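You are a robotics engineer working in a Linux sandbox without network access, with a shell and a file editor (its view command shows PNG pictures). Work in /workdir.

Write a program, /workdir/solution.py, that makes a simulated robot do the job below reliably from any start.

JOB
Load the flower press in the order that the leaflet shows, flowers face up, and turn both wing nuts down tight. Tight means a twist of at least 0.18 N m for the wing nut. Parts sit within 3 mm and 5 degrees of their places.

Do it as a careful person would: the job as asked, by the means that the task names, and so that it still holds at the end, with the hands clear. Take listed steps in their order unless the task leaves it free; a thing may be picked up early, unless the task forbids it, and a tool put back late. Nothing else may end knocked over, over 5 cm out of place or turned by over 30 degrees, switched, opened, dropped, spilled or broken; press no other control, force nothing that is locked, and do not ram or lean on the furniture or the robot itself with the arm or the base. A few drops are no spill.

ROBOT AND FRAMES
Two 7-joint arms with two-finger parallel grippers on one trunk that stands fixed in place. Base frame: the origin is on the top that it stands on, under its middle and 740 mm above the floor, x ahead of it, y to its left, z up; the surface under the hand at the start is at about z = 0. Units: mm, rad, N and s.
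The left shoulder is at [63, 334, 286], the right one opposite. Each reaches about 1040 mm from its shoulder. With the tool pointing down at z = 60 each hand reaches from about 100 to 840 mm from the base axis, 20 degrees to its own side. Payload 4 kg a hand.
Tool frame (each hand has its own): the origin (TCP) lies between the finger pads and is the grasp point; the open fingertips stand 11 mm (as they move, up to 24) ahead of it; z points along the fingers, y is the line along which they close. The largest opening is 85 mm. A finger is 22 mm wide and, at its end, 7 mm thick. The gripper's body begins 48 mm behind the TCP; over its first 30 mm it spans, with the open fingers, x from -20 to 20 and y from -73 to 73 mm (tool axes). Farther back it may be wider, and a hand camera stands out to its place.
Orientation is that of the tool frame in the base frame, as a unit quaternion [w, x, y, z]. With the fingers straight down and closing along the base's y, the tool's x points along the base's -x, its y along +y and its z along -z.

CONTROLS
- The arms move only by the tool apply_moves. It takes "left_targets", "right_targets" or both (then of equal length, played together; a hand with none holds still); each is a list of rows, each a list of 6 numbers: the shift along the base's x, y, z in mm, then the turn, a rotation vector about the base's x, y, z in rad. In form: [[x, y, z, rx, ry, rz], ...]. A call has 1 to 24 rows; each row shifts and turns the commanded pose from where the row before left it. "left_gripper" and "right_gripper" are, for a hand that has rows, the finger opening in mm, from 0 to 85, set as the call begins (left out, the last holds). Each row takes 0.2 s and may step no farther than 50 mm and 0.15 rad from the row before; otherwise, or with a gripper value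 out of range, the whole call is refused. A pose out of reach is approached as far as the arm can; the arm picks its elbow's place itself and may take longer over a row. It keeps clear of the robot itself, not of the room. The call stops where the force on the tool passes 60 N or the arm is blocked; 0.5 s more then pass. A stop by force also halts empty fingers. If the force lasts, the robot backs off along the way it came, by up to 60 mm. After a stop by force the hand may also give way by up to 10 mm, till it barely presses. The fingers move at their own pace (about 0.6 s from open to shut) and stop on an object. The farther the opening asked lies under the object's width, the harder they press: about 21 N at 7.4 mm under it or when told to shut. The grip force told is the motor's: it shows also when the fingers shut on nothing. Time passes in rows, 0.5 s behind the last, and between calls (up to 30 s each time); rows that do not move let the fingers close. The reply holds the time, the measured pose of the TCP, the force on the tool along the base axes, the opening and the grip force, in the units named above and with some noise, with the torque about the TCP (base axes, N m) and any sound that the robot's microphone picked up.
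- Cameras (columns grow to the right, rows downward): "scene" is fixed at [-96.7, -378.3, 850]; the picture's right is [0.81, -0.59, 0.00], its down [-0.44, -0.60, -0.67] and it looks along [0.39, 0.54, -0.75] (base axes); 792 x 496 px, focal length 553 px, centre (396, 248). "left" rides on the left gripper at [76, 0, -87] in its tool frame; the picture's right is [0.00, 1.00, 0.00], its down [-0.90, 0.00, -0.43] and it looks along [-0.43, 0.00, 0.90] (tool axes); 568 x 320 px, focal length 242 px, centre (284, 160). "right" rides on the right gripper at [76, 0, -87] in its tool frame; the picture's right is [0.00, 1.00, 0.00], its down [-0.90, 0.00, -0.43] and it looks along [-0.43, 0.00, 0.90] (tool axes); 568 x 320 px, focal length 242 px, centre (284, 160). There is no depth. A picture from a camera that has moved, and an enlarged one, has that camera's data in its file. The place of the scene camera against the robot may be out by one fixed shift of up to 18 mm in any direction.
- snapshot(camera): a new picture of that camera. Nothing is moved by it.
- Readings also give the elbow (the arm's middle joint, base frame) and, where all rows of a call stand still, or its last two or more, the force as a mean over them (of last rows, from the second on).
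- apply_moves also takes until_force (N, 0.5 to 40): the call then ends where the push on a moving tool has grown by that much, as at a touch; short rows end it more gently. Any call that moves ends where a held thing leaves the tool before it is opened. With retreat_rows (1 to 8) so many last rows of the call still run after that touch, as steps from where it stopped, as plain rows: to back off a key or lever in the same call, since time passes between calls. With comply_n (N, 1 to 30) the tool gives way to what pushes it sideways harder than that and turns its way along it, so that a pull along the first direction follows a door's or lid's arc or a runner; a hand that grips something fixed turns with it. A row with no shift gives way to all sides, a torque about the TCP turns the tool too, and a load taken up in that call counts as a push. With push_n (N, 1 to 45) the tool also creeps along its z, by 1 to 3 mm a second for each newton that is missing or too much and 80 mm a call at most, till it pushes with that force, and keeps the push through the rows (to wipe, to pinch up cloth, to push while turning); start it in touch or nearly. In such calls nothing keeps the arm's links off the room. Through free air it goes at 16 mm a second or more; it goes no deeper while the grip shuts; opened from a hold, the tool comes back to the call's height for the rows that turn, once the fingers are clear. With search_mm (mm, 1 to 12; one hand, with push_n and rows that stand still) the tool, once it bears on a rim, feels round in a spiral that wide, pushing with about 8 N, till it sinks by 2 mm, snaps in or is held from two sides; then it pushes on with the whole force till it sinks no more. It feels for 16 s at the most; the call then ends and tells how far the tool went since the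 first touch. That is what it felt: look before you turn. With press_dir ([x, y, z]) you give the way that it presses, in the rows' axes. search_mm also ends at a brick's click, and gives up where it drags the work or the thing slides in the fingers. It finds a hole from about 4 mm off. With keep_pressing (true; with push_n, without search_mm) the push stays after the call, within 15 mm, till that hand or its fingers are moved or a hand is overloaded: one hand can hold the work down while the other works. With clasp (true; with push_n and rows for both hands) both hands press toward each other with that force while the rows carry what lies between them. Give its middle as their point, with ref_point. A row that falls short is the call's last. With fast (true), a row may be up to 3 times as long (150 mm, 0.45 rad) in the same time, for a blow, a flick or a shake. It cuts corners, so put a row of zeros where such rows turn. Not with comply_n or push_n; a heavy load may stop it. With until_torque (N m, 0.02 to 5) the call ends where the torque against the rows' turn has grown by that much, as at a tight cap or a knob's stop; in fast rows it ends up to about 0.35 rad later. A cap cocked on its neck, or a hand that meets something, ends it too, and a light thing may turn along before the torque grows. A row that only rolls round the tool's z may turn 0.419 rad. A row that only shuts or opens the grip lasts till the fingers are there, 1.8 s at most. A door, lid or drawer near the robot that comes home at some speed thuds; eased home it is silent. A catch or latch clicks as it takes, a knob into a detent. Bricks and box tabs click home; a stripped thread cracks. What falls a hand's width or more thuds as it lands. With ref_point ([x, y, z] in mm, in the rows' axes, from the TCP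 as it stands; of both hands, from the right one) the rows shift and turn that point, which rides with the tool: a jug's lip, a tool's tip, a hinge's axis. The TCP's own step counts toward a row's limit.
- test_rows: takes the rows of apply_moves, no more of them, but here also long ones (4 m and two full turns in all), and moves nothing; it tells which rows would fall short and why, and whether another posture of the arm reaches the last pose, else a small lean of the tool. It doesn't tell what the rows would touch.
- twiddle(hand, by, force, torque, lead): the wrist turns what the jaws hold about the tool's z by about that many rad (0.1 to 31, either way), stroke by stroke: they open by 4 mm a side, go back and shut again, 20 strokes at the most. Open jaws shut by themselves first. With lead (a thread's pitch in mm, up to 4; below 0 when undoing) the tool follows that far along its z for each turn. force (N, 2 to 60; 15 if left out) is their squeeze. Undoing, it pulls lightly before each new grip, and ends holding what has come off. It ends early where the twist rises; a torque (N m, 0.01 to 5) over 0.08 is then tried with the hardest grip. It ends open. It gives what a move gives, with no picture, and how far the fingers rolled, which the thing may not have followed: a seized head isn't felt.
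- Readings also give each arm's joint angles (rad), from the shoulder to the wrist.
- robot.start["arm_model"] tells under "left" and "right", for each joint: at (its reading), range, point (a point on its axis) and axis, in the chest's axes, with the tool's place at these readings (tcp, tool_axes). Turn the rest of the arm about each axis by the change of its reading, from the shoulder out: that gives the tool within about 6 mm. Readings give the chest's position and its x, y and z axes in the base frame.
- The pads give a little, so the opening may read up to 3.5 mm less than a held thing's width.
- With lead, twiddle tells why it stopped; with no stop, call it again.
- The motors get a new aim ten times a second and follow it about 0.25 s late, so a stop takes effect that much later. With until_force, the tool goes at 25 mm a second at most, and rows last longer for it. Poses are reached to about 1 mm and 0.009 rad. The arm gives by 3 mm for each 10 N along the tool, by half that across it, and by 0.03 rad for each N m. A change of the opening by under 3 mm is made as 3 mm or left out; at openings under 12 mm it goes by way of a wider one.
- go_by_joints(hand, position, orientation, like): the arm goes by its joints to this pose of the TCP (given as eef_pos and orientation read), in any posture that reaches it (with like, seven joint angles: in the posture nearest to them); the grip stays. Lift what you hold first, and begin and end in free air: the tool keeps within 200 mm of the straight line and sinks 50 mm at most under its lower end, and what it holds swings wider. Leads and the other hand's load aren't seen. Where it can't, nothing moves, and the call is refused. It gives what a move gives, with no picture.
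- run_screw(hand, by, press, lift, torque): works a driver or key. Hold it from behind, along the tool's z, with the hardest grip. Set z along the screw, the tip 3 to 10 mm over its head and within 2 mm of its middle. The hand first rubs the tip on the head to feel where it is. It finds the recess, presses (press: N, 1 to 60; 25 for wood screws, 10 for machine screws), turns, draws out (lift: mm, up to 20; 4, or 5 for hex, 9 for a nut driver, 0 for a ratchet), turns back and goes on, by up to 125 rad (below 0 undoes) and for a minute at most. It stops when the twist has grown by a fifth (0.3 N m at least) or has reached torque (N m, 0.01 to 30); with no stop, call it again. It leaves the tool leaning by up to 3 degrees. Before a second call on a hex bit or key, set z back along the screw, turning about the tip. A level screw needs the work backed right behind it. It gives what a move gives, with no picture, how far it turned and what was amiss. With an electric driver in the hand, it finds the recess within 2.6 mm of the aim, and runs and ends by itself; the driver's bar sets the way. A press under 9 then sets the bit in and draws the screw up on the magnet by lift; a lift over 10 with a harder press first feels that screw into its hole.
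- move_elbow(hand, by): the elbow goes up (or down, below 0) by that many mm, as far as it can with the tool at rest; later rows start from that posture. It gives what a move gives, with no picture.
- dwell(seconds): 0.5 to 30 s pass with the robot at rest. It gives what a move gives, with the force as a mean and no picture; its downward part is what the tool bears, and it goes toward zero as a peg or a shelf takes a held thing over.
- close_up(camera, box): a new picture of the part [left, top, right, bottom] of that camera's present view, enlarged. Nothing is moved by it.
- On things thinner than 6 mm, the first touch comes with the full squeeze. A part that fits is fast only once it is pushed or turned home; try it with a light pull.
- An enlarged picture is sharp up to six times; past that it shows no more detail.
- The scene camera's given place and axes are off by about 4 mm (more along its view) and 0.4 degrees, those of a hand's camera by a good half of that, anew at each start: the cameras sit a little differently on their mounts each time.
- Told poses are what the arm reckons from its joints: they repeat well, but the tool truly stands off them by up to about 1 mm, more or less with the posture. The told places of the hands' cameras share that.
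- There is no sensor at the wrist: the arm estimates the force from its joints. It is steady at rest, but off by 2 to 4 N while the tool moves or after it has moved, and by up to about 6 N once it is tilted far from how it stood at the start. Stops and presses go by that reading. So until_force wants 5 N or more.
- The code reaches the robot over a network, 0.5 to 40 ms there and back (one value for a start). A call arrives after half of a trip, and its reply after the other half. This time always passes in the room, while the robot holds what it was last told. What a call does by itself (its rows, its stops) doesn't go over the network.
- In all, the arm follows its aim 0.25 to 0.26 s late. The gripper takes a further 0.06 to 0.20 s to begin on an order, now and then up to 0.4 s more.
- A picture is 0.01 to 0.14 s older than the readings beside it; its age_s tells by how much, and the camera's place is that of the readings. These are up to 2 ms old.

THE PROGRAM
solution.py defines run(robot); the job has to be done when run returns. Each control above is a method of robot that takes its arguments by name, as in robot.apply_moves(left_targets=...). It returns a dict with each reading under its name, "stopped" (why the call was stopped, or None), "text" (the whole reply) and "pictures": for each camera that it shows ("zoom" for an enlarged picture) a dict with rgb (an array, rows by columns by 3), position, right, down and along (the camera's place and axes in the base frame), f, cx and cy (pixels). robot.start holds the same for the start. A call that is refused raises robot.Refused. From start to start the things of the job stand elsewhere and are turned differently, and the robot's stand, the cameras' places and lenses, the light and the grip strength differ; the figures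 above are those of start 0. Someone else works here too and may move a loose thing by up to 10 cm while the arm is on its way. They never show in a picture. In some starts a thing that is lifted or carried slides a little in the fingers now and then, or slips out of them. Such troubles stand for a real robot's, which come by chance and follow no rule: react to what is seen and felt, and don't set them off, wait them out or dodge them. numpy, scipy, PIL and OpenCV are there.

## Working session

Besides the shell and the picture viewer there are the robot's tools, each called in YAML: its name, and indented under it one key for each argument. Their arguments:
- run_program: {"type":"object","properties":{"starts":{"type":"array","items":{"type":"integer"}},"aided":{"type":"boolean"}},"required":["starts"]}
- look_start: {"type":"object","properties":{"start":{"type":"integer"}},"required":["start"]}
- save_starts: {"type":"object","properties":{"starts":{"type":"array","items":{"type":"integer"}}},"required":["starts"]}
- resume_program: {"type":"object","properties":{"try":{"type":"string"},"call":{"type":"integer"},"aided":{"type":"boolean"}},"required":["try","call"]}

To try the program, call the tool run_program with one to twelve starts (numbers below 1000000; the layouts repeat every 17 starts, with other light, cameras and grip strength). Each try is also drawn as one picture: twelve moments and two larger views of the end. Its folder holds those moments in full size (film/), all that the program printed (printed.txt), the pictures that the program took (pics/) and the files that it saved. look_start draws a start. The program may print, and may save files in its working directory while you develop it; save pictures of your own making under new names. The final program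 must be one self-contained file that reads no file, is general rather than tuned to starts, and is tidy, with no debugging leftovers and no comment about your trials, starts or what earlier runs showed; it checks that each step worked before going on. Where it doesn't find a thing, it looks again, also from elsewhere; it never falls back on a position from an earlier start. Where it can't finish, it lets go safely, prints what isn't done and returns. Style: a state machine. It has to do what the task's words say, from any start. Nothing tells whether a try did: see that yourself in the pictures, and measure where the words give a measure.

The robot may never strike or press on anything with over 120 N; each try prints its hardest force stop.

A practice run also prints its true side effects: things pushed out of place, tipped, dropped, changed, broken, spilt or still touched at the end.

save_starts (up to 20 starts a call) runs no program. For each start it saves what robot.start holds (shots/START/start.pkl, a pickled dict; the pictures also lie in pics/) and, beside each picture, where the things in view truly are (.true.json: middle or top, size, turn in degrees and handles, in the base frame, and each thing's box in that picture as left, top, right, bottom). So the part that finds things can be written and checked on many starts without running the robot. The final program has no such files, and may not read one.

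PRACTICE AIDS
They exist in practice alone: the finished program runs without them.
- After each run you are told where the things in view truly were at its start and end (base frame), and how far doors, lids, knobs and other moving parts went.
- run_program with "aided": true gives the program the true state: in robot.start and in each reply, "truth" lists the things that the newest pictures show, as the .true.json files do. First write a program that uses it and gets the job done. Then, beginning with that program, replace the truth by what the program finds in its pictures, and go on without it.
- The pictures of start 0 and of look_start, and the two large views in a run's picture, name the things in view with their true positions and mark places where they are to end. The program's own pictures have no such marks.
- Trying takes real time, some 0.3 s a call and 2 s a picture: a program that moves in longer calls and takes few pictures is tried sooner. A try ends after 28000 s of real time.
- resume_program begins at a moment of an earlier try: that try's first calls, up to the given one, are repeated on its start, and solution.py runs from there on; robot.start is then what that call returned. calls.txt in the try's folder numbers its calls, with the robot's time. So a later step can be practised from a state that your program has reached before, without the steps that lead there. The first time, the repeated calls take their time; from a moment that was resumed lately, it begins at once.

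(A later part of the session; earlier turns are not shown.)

```bash
cd /workdir && ls && ls dev && wc -l dev/p*.py solution.py
```

```text
__pycache__
dev
dev_bak019
pics
runs
shots
solution.py
start0
w
build.sh
c1.py
c2.py
drop.py
fake.py
kin0.py
last.sh
lib.py
mast.py
mont.py
nutlog.py
off.py
p1_base.py
p2_arms.py
p3_kit.py
p4_views.py
p5_find.py
p5b_fit.py
p5c_shape.py
p6_grips.py
p7_bench.py
p8_job.py
rect.py
t1.py
t2.py
t3.py
t4.py
t5.py
t6.py
t7.py
t8.py
t9.py
wrap.py
x1.py
x2.py
x3.py
x4.py
x_base.py
   113 dev/p1_base.py
   324 dev/p2_arms.py
    95 dev/p3_kit.py
   139 dev/p4_views.py
   151 dev/p5_find.py
   124 dev/p5b_fit.py
   145 dev/p5c_shape.py
   133 dev/p6_grips.py
   166 dev/p7_bench.py
   555 dev/p8_job.py
  1980 solution.py
  3925 total
```

```bash
cd /workdir && cat dev/p8_job.py
```

```text
# ---------------------------------------------------------------------------------------------
# The job
# ---------------------------------------------------------------------------------------------

CARRY_HEIGHT = 88.0
LOOKOUTS = [(x, y, 230.0) for y in (-300, -40, 220, 460) for x in (200, 420)]
PROBES = ((0, 0), (2, 0), (-2, 0), (0, 1.6), (0, -1.6))
DRAG_OPENING, DRAG_PUSH = 14.0, 8.0
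HANDOVER, HANDOVER_GAP = (400.0, 0.0, 350.0), 30.0
RIGHTING_LEAN = 1.2
MOST_VISITS, MOST_STROKES = 12, 24

# A nut is turned under a push that holds the press on the mat up to well over the twist asked for.
START_PUSH, HOLDING_PUSH = 12.0, 30.0
COARSE_STEP, FINE_STEP = 0.4, 0.12
SOME_TWIST, AMPLE_TWIST = 0.12, 0.32
PRESS_FOLLOWS = 0.06


class Job:
    """The state machine: each state is a method that does one step, checks it and returns the next state."""

    def __init__(self, robot):
        self.rig = Rig(robot)
        self.bench = Bench(self.rig)
        self.arm = self.rig.arms["left"]
        self.thing = None
        self.grip = None
        self.hold = None
        self.views = []
        self.failed = []
        self.end = None
        self.stroke_yaw = None
        self.strokes = 0
        self.twists = collections.defaultdict(list)
        self.lookouts = itertools.cycle(LOOKOUTS)

    def run(self):
        state, visits = self.begin, collections.Counter()
        while state:
            step = self.bench.layers, tuple(self.bench.nuts.items()), self.strokes, state.__name__
            visits[step] += 1
            if visits[step] > MOST_VISITS * (2 if state in (self.choose, self.look_around, self.examine) else 1):
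                print(f"Giving up: '{state.__name__}' keeps failing.")
                break
            log('STATE', state.__name__)  #DBG
            try:
                state = state()
            except (Trouble, self.rig.robot.Refused) as trouble:
                print(f"Setback: {trouble}")
                state = self.recover
        self.leave()

    # Helpers

    def use(self, arm):
        """Make an arm the working one, with the other out of its way."""
        self.arm = arm
        arm.other.withdraw()
        return arm

    def look(self, thing=None):
        """A picture by the working hand; an enlarged one, if it is of a nut."""
        if thing is not None and thing.kind is NUT:
            return look_closely(self.arm, apply(thing.pose, (0, 0, NUT_MIDDLE)), 64)
        return look(self.rig, self.arm)

    def measure(self, views):
        """Measure the chosen thing where it lies."""
        thing, kind = self.thing, self.thing.kind
        if kind is NUT:
            fit = measure_nut(views, apply(thing.pose, (0, 0, NUT_MIDDLE)))
            thing.face_up = tilt(fit.pose) < 0.9
        else:
            fit = settle(views, kind, measure_layer(views, thing))
            thing.face_up = any(face_up(view, kind, fit.pose) for view in views)
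        log('measure', kind.name, fit.support, fit.doubt, fit.pose[:3, 3], np.degrees([heading(fit.pose), tilt(fit.pose)]), thing.face_up)  #DBG
        if not fit.sound:
            raise Trouble(f"the {kind.name} is not where it seemed to be")
        thing.pose = fit.pose

    def failed_at(self, thing):
        """The grips that have not worked on a thing where it lies now."""
        return [grip for place, grip in self.failed if np.linalg.norm((place - thing.place)[:2]) < 25]

    def plan_grip(self, thing, arms, views=()):
        bench = self.bench
        strokes = {arm: self.plan_stroke(arm)[0] if thing.kind is NUT else 0.0 for arm in arms}

        def goal_strain(arm, hold):
            if thing.kind in LAYERS and thing.face_up:
                return easiest(arm, either_way(bench.seat), hold, thing.kind)[0]
            return strokes[arm]

        failed = self.failed_at(thing)
        obstacles = bench.obstacles(self.thing if thing.kind is WINGS else thing)
        cost, grip = choose_grip(arms, thing, obstacles, goal_strain, views, failed)
        return cost + 3 * (1 - thing.likeness) + len(failed), grip, thing

    def plan_stroke(self, arm, ends=None):
        """The post on which this arm turns a nut best, as (strain, yaw, end)."""
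        ends = ends or [end for end in ENDS if end not in self.bench.nuts]
        return min((*easiest_stroke(arm, self.bench.post(end)), end) for end in ends)

    def close_on(self, arm, kind):
        if not -3.5 < arm.set_fingers(0) - kind.width < 1.5:
            raise Trouble(f"the fingers did not close on the {kind.name} as they should")

    def take(self, part, grip):
        """Lower the open fingers round the chosen thing, or a part of it, then grip and lift it."""
        arm, thing = self.arm, self.thing
        arm.reach(grip.pose(part, 22), within=1.0)
        missing = arm.feel_down_to(grip.pose(part))
        if missing > 2.5 and part.kind in LAYERS:
            # Spreading the fingers nudges a close neighbour aside.
            arm.set_fingers(min(grip.opening + 20, FULL_OPENING))
            arm.set_fingers(grip.opening)
            log('spread', missing)  #DBG
            missing = arm.feel_down_to(grip.pose(part))
        log('down', missing, arm.error(grip.pose(part)))  #DBG
        if missing > (6.0 if part.kind in LAYERS else 2.0):
            raise Trouble(f"a finger meets something beside the {part.kind.name}")
        self.close_on(arm, part.kind)
        self.set_hold(inverse(thing.pose) @ arm.pose)
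        self.bench.forget(thing)
        arm.reach(raised(arm.pose, CARRY_HEIGHT - part.solid()[:, 2].min()), pace=20.0)

    def carried(self):
        """The held thing, where it is now."""
        return Thing(self.thing.kind, self.arm.pose @ inverse(self.hold))

    def set_hold(self, hold):
        self.hold = hold
        self.arm.load = np.zeros((0, 4)) if hold is None else load_balls(self.thing.kind, hold)

    def check_hold(self, view):
        """Measure anew how the held thing lies in the fingers. Returns how far it has slid."""
        held = self.carried()
        if self.arm.opening < held.kind.width - 5:
            raise Trouble(f"the {held.kind.name} has left the fingers")
        if held.kind is NUT:
            fit = fit_shape([view], NUT_SHAPE, [held.pose], (1, 0, 0, 0, 0, 0.03))
        else:
            fit = measure_layer([view], held, IN_HAND)
        slip = inverse(held.pose) @ fit.pose
        if fit.doubt > 0.33 and abs(slip[0, 3]) < 3.5:
            # With only the far end in sight, the place along the length is better known from the pick.
            slip[0, 3] = 0.0
        slide = np.abs(Thing(held.kind, slip).solid() - Thing(held.kind, np.eye(4)).solid()).max()
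        log('hold', fit.support, fit.doubt, slide, difference(inverse(held.pose) @ fit.pose, np.eye(4)))  #DBG
        if not fit.sound or held.kind is NUT and fit.support < 0.78:
            raise Trouble(f"the {held.kind.name} does not lie well in the fingers")
        self.set_hold(inverse(slip) @ self.hold)
        return slide

    def let_go(self):
        self.arm.set_fingers(max(self.arm.opening + 13, WINGS_CLEAR))
        self.set_hold(None)

    def set_down(self, pose):
        """Bring the tool to a pose from above, and let go."""
        self.arm.travel(raised(pose, CARRY_HEIGHT))
        self.arm.reach(raised(pose, 40), pace=20.0)
        self.arm.feel_down_to(pose)
        self.let_go()

    # States: getting to know the table

    def begin(self):
        pictures = self.rig.robot.start["pictures"]
        self.bench.note_room([View(pictures[name], self.rig, self.rig.arms.get(name)) for name in pictures])
        for arm in self.rig.arms.values():
            arm.rise_to(FREE_HEIGHT + 30)
        return self.survey

    def survey(self):
        for arm in (self.arm, self.arm.other):
            arm.withdraw()
        views = [look(self.rig, arm) for arm in (None, *self.rig.arms.values())]
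        self.bench.note_room(views)
        self.bench.note(views)
        log('survey', self.bench.press is not None and self.bench.press[:3, 3], *[(t.kind.name[:4], t.place[:2].round().tolist(), round(float(t.likeness), 2), bool(t.face_up)) for t in self.bench.loose])  #DBG
        return self.choose

    def look_around(self):
        """Something is missing: look from the next of several places over the table."""
        point = next(self.lookouts)
        arm = self.use(min(self.rig.arms.values(), key=lambda arm: arm.strain(hover_pose(arm, point))))
        arm.travel(hover_pose(arm, point), FULL_OPENING, ROUGHLY)
        self.bench.note([look(self.rig), self.look()])
        return self.choose

    def calibrate(self):
        """Find how a hand's camera sits on its mount, from views all round the empty base."""
        bench = self.bench
        arm = self.use(next(arm for arm in (self.arm, self.arm.other) if not arm.calibrated))
        poses = [tool_pose(*bench.press[:2, 3], 165, heading(bench.press) + eighth * np.pi / 4) for eighth in range(8)]
        poses = sorted(poses, key=arm.strain)[:max(3, sum(arm.strain(pose) < 0.6 for pose in poses))]
        if arm.strain(poses[-1]) < 1.5:
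            poses.sort(key=lambda pose: arm.posture(pose)[0][6] * -np.sign(arm.read("joint angles")[6]))
            views = []
            for index in np.unique(np.linspace(0, len(poses) - 1, 4).round().astype(int)):
                arm.travel(poses[index], FULL_OPENING, ROUGHLY)
                views.append(self.look())
            seen = bench.sight_press(views[-1:], 0.6)
            fit = fit_edges(views, outline_of(BASE), bench.press if seen is None else seen, ON_TABLE, calibrate=True)
            log('calibrate', arm.side, len(views), fit.support, fit.doubt, fit.pose[:3, 3], difference(fit.mount, CAMERA_MOUNT) * [1, 1, 1, 1e3, 1e3, 1e3])  #DBG
            if not fit.sound:
                raise Trouble("the pictures of the base do not agree")
            arm.mount, bench.press = fit.mount, fit.pose
        arm.calibrated = True
        return self.choose

    def choose(self):
        """Decide what comes next, and with which hand."""
        bench, arms = self.bench, self.rig.arms.values()
        if not bench.left_to_do():
            return None
        if bench.press is None:
            return self.look_around
        if not all(arm.calibrated for arm in arms):
            return self.calibrate
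        if not all(bench.nuts.values()):
            return self.return_to_nut
        if not bench.candidates():
            return self.look_around
        cost, self.grip, self.thing = min((self.plan_grip(thing, arms) for thing in bench.candidates()), key=first)
        log('choose', self.thing.kind.name, self.thing.place, self.thing.face_up, cost, self.grip.arm.side, self.grip.along, self.grip.yaw, self.grip.lean, self.grip.opening)  #DBG
        return self.examine

    # States: taking a part

    def examine(self):
        """Look at the chosen thing from near by, since it may have been moved."""
        arm, bench = self.use(self.grip.arm), self.bench
        self.failed.append((self.thing.place, self.grip))
        arm.travel(raised(self.grip.pose(self.thing), 150), self.grip.opening, ROUGHLY)
        bench.forget(self.thing)
        bench.note([self.look()])
        there = [thing for thing in bench.candidates() if same(thing, self.thing)]
        if not there:
            return self.choose if bench.candidates() else self.survey
        self.thing, self.views = there[0], []
        for viewpoint in viewpoints(arm, raised(self.grip.pose(self.thing), 100), 0, 45):
            arm.travel(viewpoint, within=ROUGHLY)
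            self.views.append(self.look(self.thing))
        self.measure(self.views)
        self.failed.pop()
        thing, tries = self.thing, len(self.failed_at(self.thing))
        if thing.kind is NUT:
            return self.pick if thing.face_up else self.right_nut
        if bench.seated(thing):
            return self.count_layer
        askew = abs(thing.pose[2, 1]) > 0.17
        return self.drag if thing.kind is not BOARD and askew != (tries % 3 == 2) else self.pick

    def pick(self):
        arm, thing = self.arm, self.thing
        cost, grip, _ = self.plan_grip(thing, [arm], self.views)
        log('pick', cost, grip.along, grip.yaw, grip.lean, grip.opening)  #DBG
        self.failed.append((thing.place, grip))
        arm.travel(raised(grip.pose(thing), 100), grip.opening)
        arm.reach(grip.pose(thing, 42))
        self.measure(self.views + [self.look(thing)])
        self.take(thing, grip)
        self.check_hold(self.look(self.carried()))
        self.failed.pop()
        if thing.kind is NUT:
            return self.bring_nut
        return self.bring_layer if thing.face_up else self.turn_over

    # States: putting right what has slipped or fallen

    def recover(self):
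        """After a setback, empty the hand gently and take a new look at everything."""
        arm = self.arm
        if self.hold is not None and arm.opening > self.thing.kind.width - 5:
            return self.put_back
        self.set_hold(None)
        if arm.read("grip_force") > 5:
            arm.ease_off()
            self.let_go()
        return self.survey

    def put_back(self):
        """Lay the held thing on the rest that it came from, or else on a free part of the table."""
        arm = self.use(self.arm)
        arm.rise_to(CARRY_HEIGHT + 25)
        self.failed.append((self.thing.place, self.grip))
        strain, place = easiest(arm, either_way(self.thing.pose), self.hold, self.thing.kind)
        at_home = self.thing.on_rest and strain < 1.5
        self.set_down(place @ self.hold if at_home else self.bench.free_spot(arm, self.hold))
        return self.survey

    def drag(self):
        """Slide a card that leans on something, or is hemmed in, with the fingertips on its face."""
        arm, thing = self.arm, self.thing
        self.failed.append((thing.place, self.grip))
        middle = apply(thing.pose, (0, 0, thing.kind.height))
        pose = tool_pose(*middle + (0, 0, fingertip(DRAG_OPENING)), heading(self.grip.pose(thing)))
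        arm.travel(raised(pose, 100), DRAG_OPENING)
        arm.reach(raised(pose, 20))
        arm.feel_down_to(raised(pose, -4))
        way = way_out(thing, self.bench.obstacles(thing))
        arm.command(split(np.r_[way, 0, 0, 0], 3.0), push_n=DRAG_PUSH)
        log('drag', way, arm.pose[:3, 3] - pose[:3, 3], arm.read('wrist_force'))  #DBG
        arm.rise_to(120)
        thing.pose = flat_pose(*thing.place + way, heading(thing.pose))
        return self.examine

    def turn_over(self):
        """A layer lies face down: hold it upright between the hands, and take it from its other side."""
        giver, taker, kind = self.arm, self.arm.other, self.thing.kind
        toward = np.sign(taker.shoulder[1]) * np.pi / 2
        giver.travel(raised(giver.pose, 100), within=ROUGHLY)
        giver.travel(tool_pose(*HANDOVER, toward, np.pi / 2))
        self.check_hold(self.look())
        layer = turned_over(self.carried())
        layer.pose = max(either_way(layer.pose), key=lambda way: way[2, 0])
        held_at = apply(inverse(layer.pose), giver.pose[:3, 3])[0]
        grip = Grip(taker, held_at + HANDOVER_GAP * (1 if held_at < 6 else -1), 0, 0, kind.width + 20)
        taker.travel(grip.pose(layer, 70), grip.opening)
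        taker.reach(grip.pose(layer, -3), pace=10.0, within=1.5)
        log('handover', held_at, taker.error(grip.pose(layer, -3)))  #DBG
        self.close_on(taker, kind)
        self.let_go()
        self.arm, self.thing, self.grip = taker, layer, grip
        self.set_hold(inverse(layer.pose) @ taker.pose)
        giver.reach(giver.pose @ shift(0, 0, -70), pace=20.0)
        self.use(taker)
        self.check_hold(self.look())
        strain, _ = easiest(taker, either_way(self.bench.seat), self.hold, kind)
        return self.bring_layer if strain < 1.5 else self.put_back

    def right_nut(self):
        """A nut lies on its side: take it by its wing tips, and tip it onto its flange at a free place."""
        wings = wings_of(self.thing)
        cost, grip, _ = self.plan_grip(wings, self.rig.arms.values())
        log('right', cost, grip.arm.side, grip.opening)  #DBG
        arm = self.use(grip.arm)
        self.failed.append((wings.place, grip))
        arm.travel(raised(grip.pose(wings), 100), grip.opening)
        self.take(wings, grip)
        pose = tool_pose(0, 0, 0, 0, RIGHTING_LEAN)
        rim = apply(pose @ inverse(self.hold), drum(10.5, 0))
        pose = self.bench.free_spot(arm, shift(*-rim[rim[:, 2].argmin()]) @ pose)
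        log('spot', pose[:3, 3], heading(pose), arm.strain(pose))  #DBG
        self.set_down(pose)
        return self.survey

    # States: a layer

    def bring_layer(self):
        """Carry the layer to the press, and measure both in the same pictures."""
        arm, bench, kind, views = self.arm, self.bench, self.thing.kind, []
        _, above = easiest(arm, either_way(raised(bench.press, CARRY_HEIGHT + 8)), self.hold, kind)
        camera_ahead = abs((self.hold @ arm.mount)[0, 3])
        for viewpoint in viewpoints(arm, above @ self.hold, BASE.length / 2 - camera_ahead, 110):
            arm.travel(viewpoint, within=ROUGHLY)
            view = self.look()
            self.check_hold(view)
            if not face_up(view, kind, self.carried().pose):
                raise Trouble(f"the {kind.name} does not show its face")
            views.append(view.without(self.carried().solid(1.5)))
        return self.thread_layer if bench.measure_press(views) else self.bring_layer

    def thread_layer(self):
        """Lower the layer onto both posts; where it rests on one, try again a little to the side."""
        arm = self.arm
        press = aligned(self.bench.press, self.carried().pose)
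        arm.reach(raised(press, CARRY_HEIGHT) @ self.hold)
        arm.reach(raised(press, POST_TOP + 9) @ self.hold, pace=10.0)
        self.check_hold(self.look())
        for probe in PROBES:
            place = press @ shift(*probe, 0)
            arm.reach(raised(place, POST_TOP + 5) @ self.hold, pace=10.0, within=0.5)
            missing = arm.feel_down_to(raised(place, POST_TOP - 10) @ self.hold)
            log('in', probe, missing, difference(inverse(place) @ self.carried().pose, np.eye(4)) * [1, 1, 1, 80, 80, 80], arm.read('wrist_force'))  #DBG
            if max(missing, self.check_hold(self.look())) < 5:
                return self.lower_layer
            arm.reach(raised(arm.pose, 18 - missing), pace=10.0)
        arm.reach(raised(arm.pose, 30), pace=15.0)
        return self.bring_layer

    def lower_layer(self):
        arm, layer = self.arm, self.carried()
        tips = apply(self.hold, finger_outline(layer.kind.width))[:, 2].min()
        pose = raised(arm.pose, self.bench.height + max(-tips, 0) + 0.5 - layer.place[2])
        if arm.feel_down_to(pose) > 3:
            arm.feel_down_to(pose)
        log('seat', arm.pose[2, 3] - pose[2, 3], tips, arm.read('wrist_force'))  #DBG
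        self.let_go()
        return self.inspect_layer

    def inspect_layer(self):
        arm, bench, kind = self.arm, self.bench, self.thing.kind
        arm.reach(raised(arm.pose, 110), pace=25.0)
        view = self.look()
        with contextlib.suppress(Trouble):
            bench.measure_press([view.without(Thing(kind, bench.seat).solid(3))])
        fit = fit_edges([view], outline_of(kind), bench.seat, ON_POSTS, 4.0)
        layer = Thing(kind, fit.pose, face_up(view, kind, fit.pose))
        log('inspect', fit.support, layer.face_up, difference(fit.pose, bench.seat))  #DBG
        if fit.support < 0.5 or not bench.seated(layer):
            raise Trouble(f"the {kind.name} does not lie in its place")
        return self.count_layer

    def count_layer(self):
        print(f"The {self.thing.kind.name} is in the press.")
        self.bench.forget(self.thing)
        self.bench.layers += 1
        self.failed.clear()
        return self.choose

    # States: a wing nut

    def bring_nut(self):
        """Carry the nut to a free post, measure the post's top, and set the nut on it."""
        arm, bench = self.arm, self.bench
        _, self.stroke_yaw, self.end = self.plan_stroke(arm)
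        log('stroke plan', _, self.stroke_yaw, self.end)  #DBG
        axes = turn(0, 0, self.stroke_yaw - heading(self.hold))
        arm.travel(shift(*bench.post(self.end) + (0, 0, 60)) @ axes @ self.hold)
        if not bench.measure_press([self.look().without(self.carried().solid(5))]):
            return self.bring_nut
        post, views = bench.post(self.end), []
        for viewpoint in viewpoints(arm, shift(*post + (0, 0, 25)) @ axes @ self.hold, -25, 28):
            arm.reach(viewpoint, within=ROUGHLY)
            views.append(look_closely(arm, post, 40).without(self.carried().solid(4)))
        fit = fit_shape(views, POST_SHAPE, [shift(*post + step) for step in grid((-3, 0, 3), (-3, 0, 3), (0,))],
                        (1, 1, 1, 0, 0, 0))
        log('post', fit.support, fit.pose[:3, 3], fit.pose[:3, 3] - post)  #DBG
        if fit.support < 0.75:
            raise Trouble("the post is not where it was")
        post = fit.pose[:3, 3]
        self.check_hold(self.look(self.carried()))
        arm.reach(shift(*post + (0, 0, 12)) @ axes @ self.hold)
        arm.reach(shift(*post + (0, 0, 4)) @ axes @ self.hold, within=0.5)
        arm.feel_down_to(shift(*post[:2], post[2] - POST_TOP + THREAD_START) @ axes @ self.hold)
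        log('nut down', self.carried().place - post, arm.read('wrist_force'))  #DBG
        for search in ({}, {"search_mm": 3.0}):
            if post[2] - self.carried().place[2] < 2.4:
                arm.command([STILL] * 4, push_n=START_PUSH, **search)
                log('searched', search, self.carried().place - post)  #DBG
        if not 2.4 < post[2] - self.carried().place[2] < 9.0:
            raise Trouble("the wing nut does not go onto its post")
        self.thing = self.carried()
        self.set_hold(None)
        bench.nuts[self.end], self.strokes = False, 0
        self.twists.clear()
        return self.turn_nut

    def turn_nut(self):
        """One clockwise stroke. The nut is tight once the twist has grown amply, or takes the press along."""
        arm, bench, nut, twists = self.arm, self.bench, self.thing, self.twists[self.arm]
        if self.strokes >= MOST_STROKES:
            print("Giving up: a wing nut turns without getting tight.")
            return None
        push = HOLDING_PUSH if self.strokes else START_PUSH
        arm.check(arm.command([STILL] * 4, push_n=push, keep_pressing=True))
        bench.measure_press([self.look()])
        resting_yaw, tight = heading(bench.press), False
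        low = self.strokes > 10 or self.strokes > 0 and nut.place[2] < STACK_TOP + 2.3
        remaining = np.pi + wrap(heading(arm.pose) - self.stroke_yaw)
        n0 = len(twists)  #DBG
        while remaining > 0.03 and not tight:
            step = min(remaining, FINE_STEP if low else COARSE_STEP)
            arm.roll(-step, push)
            remaining -= step
            twists.append(arm.read("moment")[2])
            growth = np.mean(twists[-3:]) - np.median(twists)
            low = low or twists[-1] - np.median(twists) > AMPLE_TWIST
            if low and (growth > SOME_TWIST or len(twists) < 12 or remaining <= 0.03):
                bench.measure_press([self.look()])
                tight = growth > AMPLE_TWIST or wrap(resting_yaw - heading(bench.press)) > PRESS_FOLLOWS
        log('stroke', self.strokes, np.array(twists[n0:]), 'turned', wrap(resting_yaw - heading(bench.press)), 'F', arm.read('wrist_force'), arm.opening, arm.pose[:3, 3], 'base', np.median(twists))  #DBG
        nut.pose = flat_pose(*arm.pose[:2, 3], nut.place[2] - THREAD_PITCH / 2, heading(arm.pose) + NUT_FLAT)
        self.strokes += 1
        arm.ease_off()
        arm.set_fingers(WINGS_CLEAR)
        log('released', arm.pose[:3, 3], arm.read('wrist_force'))  #DBG
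        arm.reach(tool_pose(*nut.place + (0, 0, NUT_TIPS + fingertip(NUT.width)), heading(arm.pose)), within=2.5)
        return self.inspect_nut if tight else self.regrip_nut

    def regrip_nut(self):
        """Roll back with open fingers; the nut, seen from both sides, is then taken by its hub."""
        arm, nut = self.arm, self.thing
        views = [self.look(nut)]
        for _ in range(2):
            arm.roll(np.pi / 2)
            arm.raise_elbow()
        views.append(self.look(nut))
        guesses = [nut.pose @ turn(0, 0, yaw) for yaw in HALF_TURN]
        fit = fit_shape(views, NUT_SHAPE, guesses, (1, 1, 1, 0, 0, 0.06))
        log('regrip', self.strokes, fit.support, fit.pose[:3, 3], difference(fit.pose, nut.pose)[[0, 1, 2, 5]])  #DBG
        if fit.support < 0.65:
            raise Trouble("the wing nut is not where it was")
        nut.pose = fit.pose
        yaw = self.stroke_yaw + wrap(heading(nut.pose) - NUT_FLAT - self.stroke_yaw + 1.2, np.pi) - 1.2
        pose = tool_pose(*nut.place + (0, 0, NUT_TIPS + fingertip(NUT.width)), yaw)
        arm.reach(raised(pose, max(arm.pose[2, 3] - pose[2, 3], 0)), opening=WINGS_CLEAR)
        arm.reach(pose, pace=8.0, within=0.6)
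        self.close_on(arm, NUT)
        return self.turn_nut

    def return_to_nut(self):
        """After a setback, find the nut that is on its post but not tight."""
        bench = self.bench
        plans = [(self.plan_stroke(arm, [self.end]), arm) for arm in self.rig.arms.values()]
        (_, self.stroke_yaw, _), arm = min(plans, key=lambda plan: plan[0][0] - 0.5 * bool(self.twists[plan[1]]))
        above = tool_pose(*bench.post(self.end) + (0, 0, 100), self.stroke_yaw - np.pi)
        self.use(arm).travel(above, WINGS_CLEAR)
        if not bench.measure_press([self.look()]):
            return self.return_to_nut
        self.thing = Thing(NUT, shift(*bench.post(self.end)[:2], self.thing.place[2]))
        arm.reach(tool_pose(*bench.post(self.end) + (0, 0, 55), self.stroke_yaw - np.pi))
        return self.regrip_nut

    def inspect_nut(self):
        """A nut counts as tight only if it has come down on the top board."""
        arm, nut, views = self.arm, self.thing, []
        arm.reach(raised(arm.pose, 45), pace=15.0)
        for viewpoint in viewpoints(arm, arm.pose, 0, 35):
            arm.reach(viewpoint, within=ROUGHLY)
            views.append(self.look(nut))
        fit = fit_shape(views, NUT_SHAPE, [nut.pose], (1, 1, 1, 0, 0, 0.06))
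        log('inspect nut', fit.support, fit.pose[:3, 3])  #DBG
        if fit.support < 0.65 or fit.pose[2, 3] > STACK_TOP + 2.3:
            raise Trouble("the wing nut has not come down on the top board")
        print("A wing nut is tight.")
        self.bench.nuts[self.end] = True
        self.failed.clear()
        return self.choose

    # The end

    def leave(self):
        """Set down what is held, take the hands away, and tell what is not done."""
        for arm in (self.arm, self.arm.other):
            with contextlib.suppress(Trouble, self.rig.robot.Refused):
                if len(arm.load):
                    arm.feel_down_to(raised(arm.pose, -self.carried().solid()[:, 2].min()))
                    self.let_go()
                elif arm.read("grip_force") > 5:
                    arm.ease_off()
                    arm.set_fingers(FULL_OPENING)
                arm.withdraw()
        left = self.bench.left_to_do()
        print("Not done: " + "; ".join(left) + "." if left else "The press is loaded and both wing nuts are tight.")


def run(robot):
    Job(robot).run()
```

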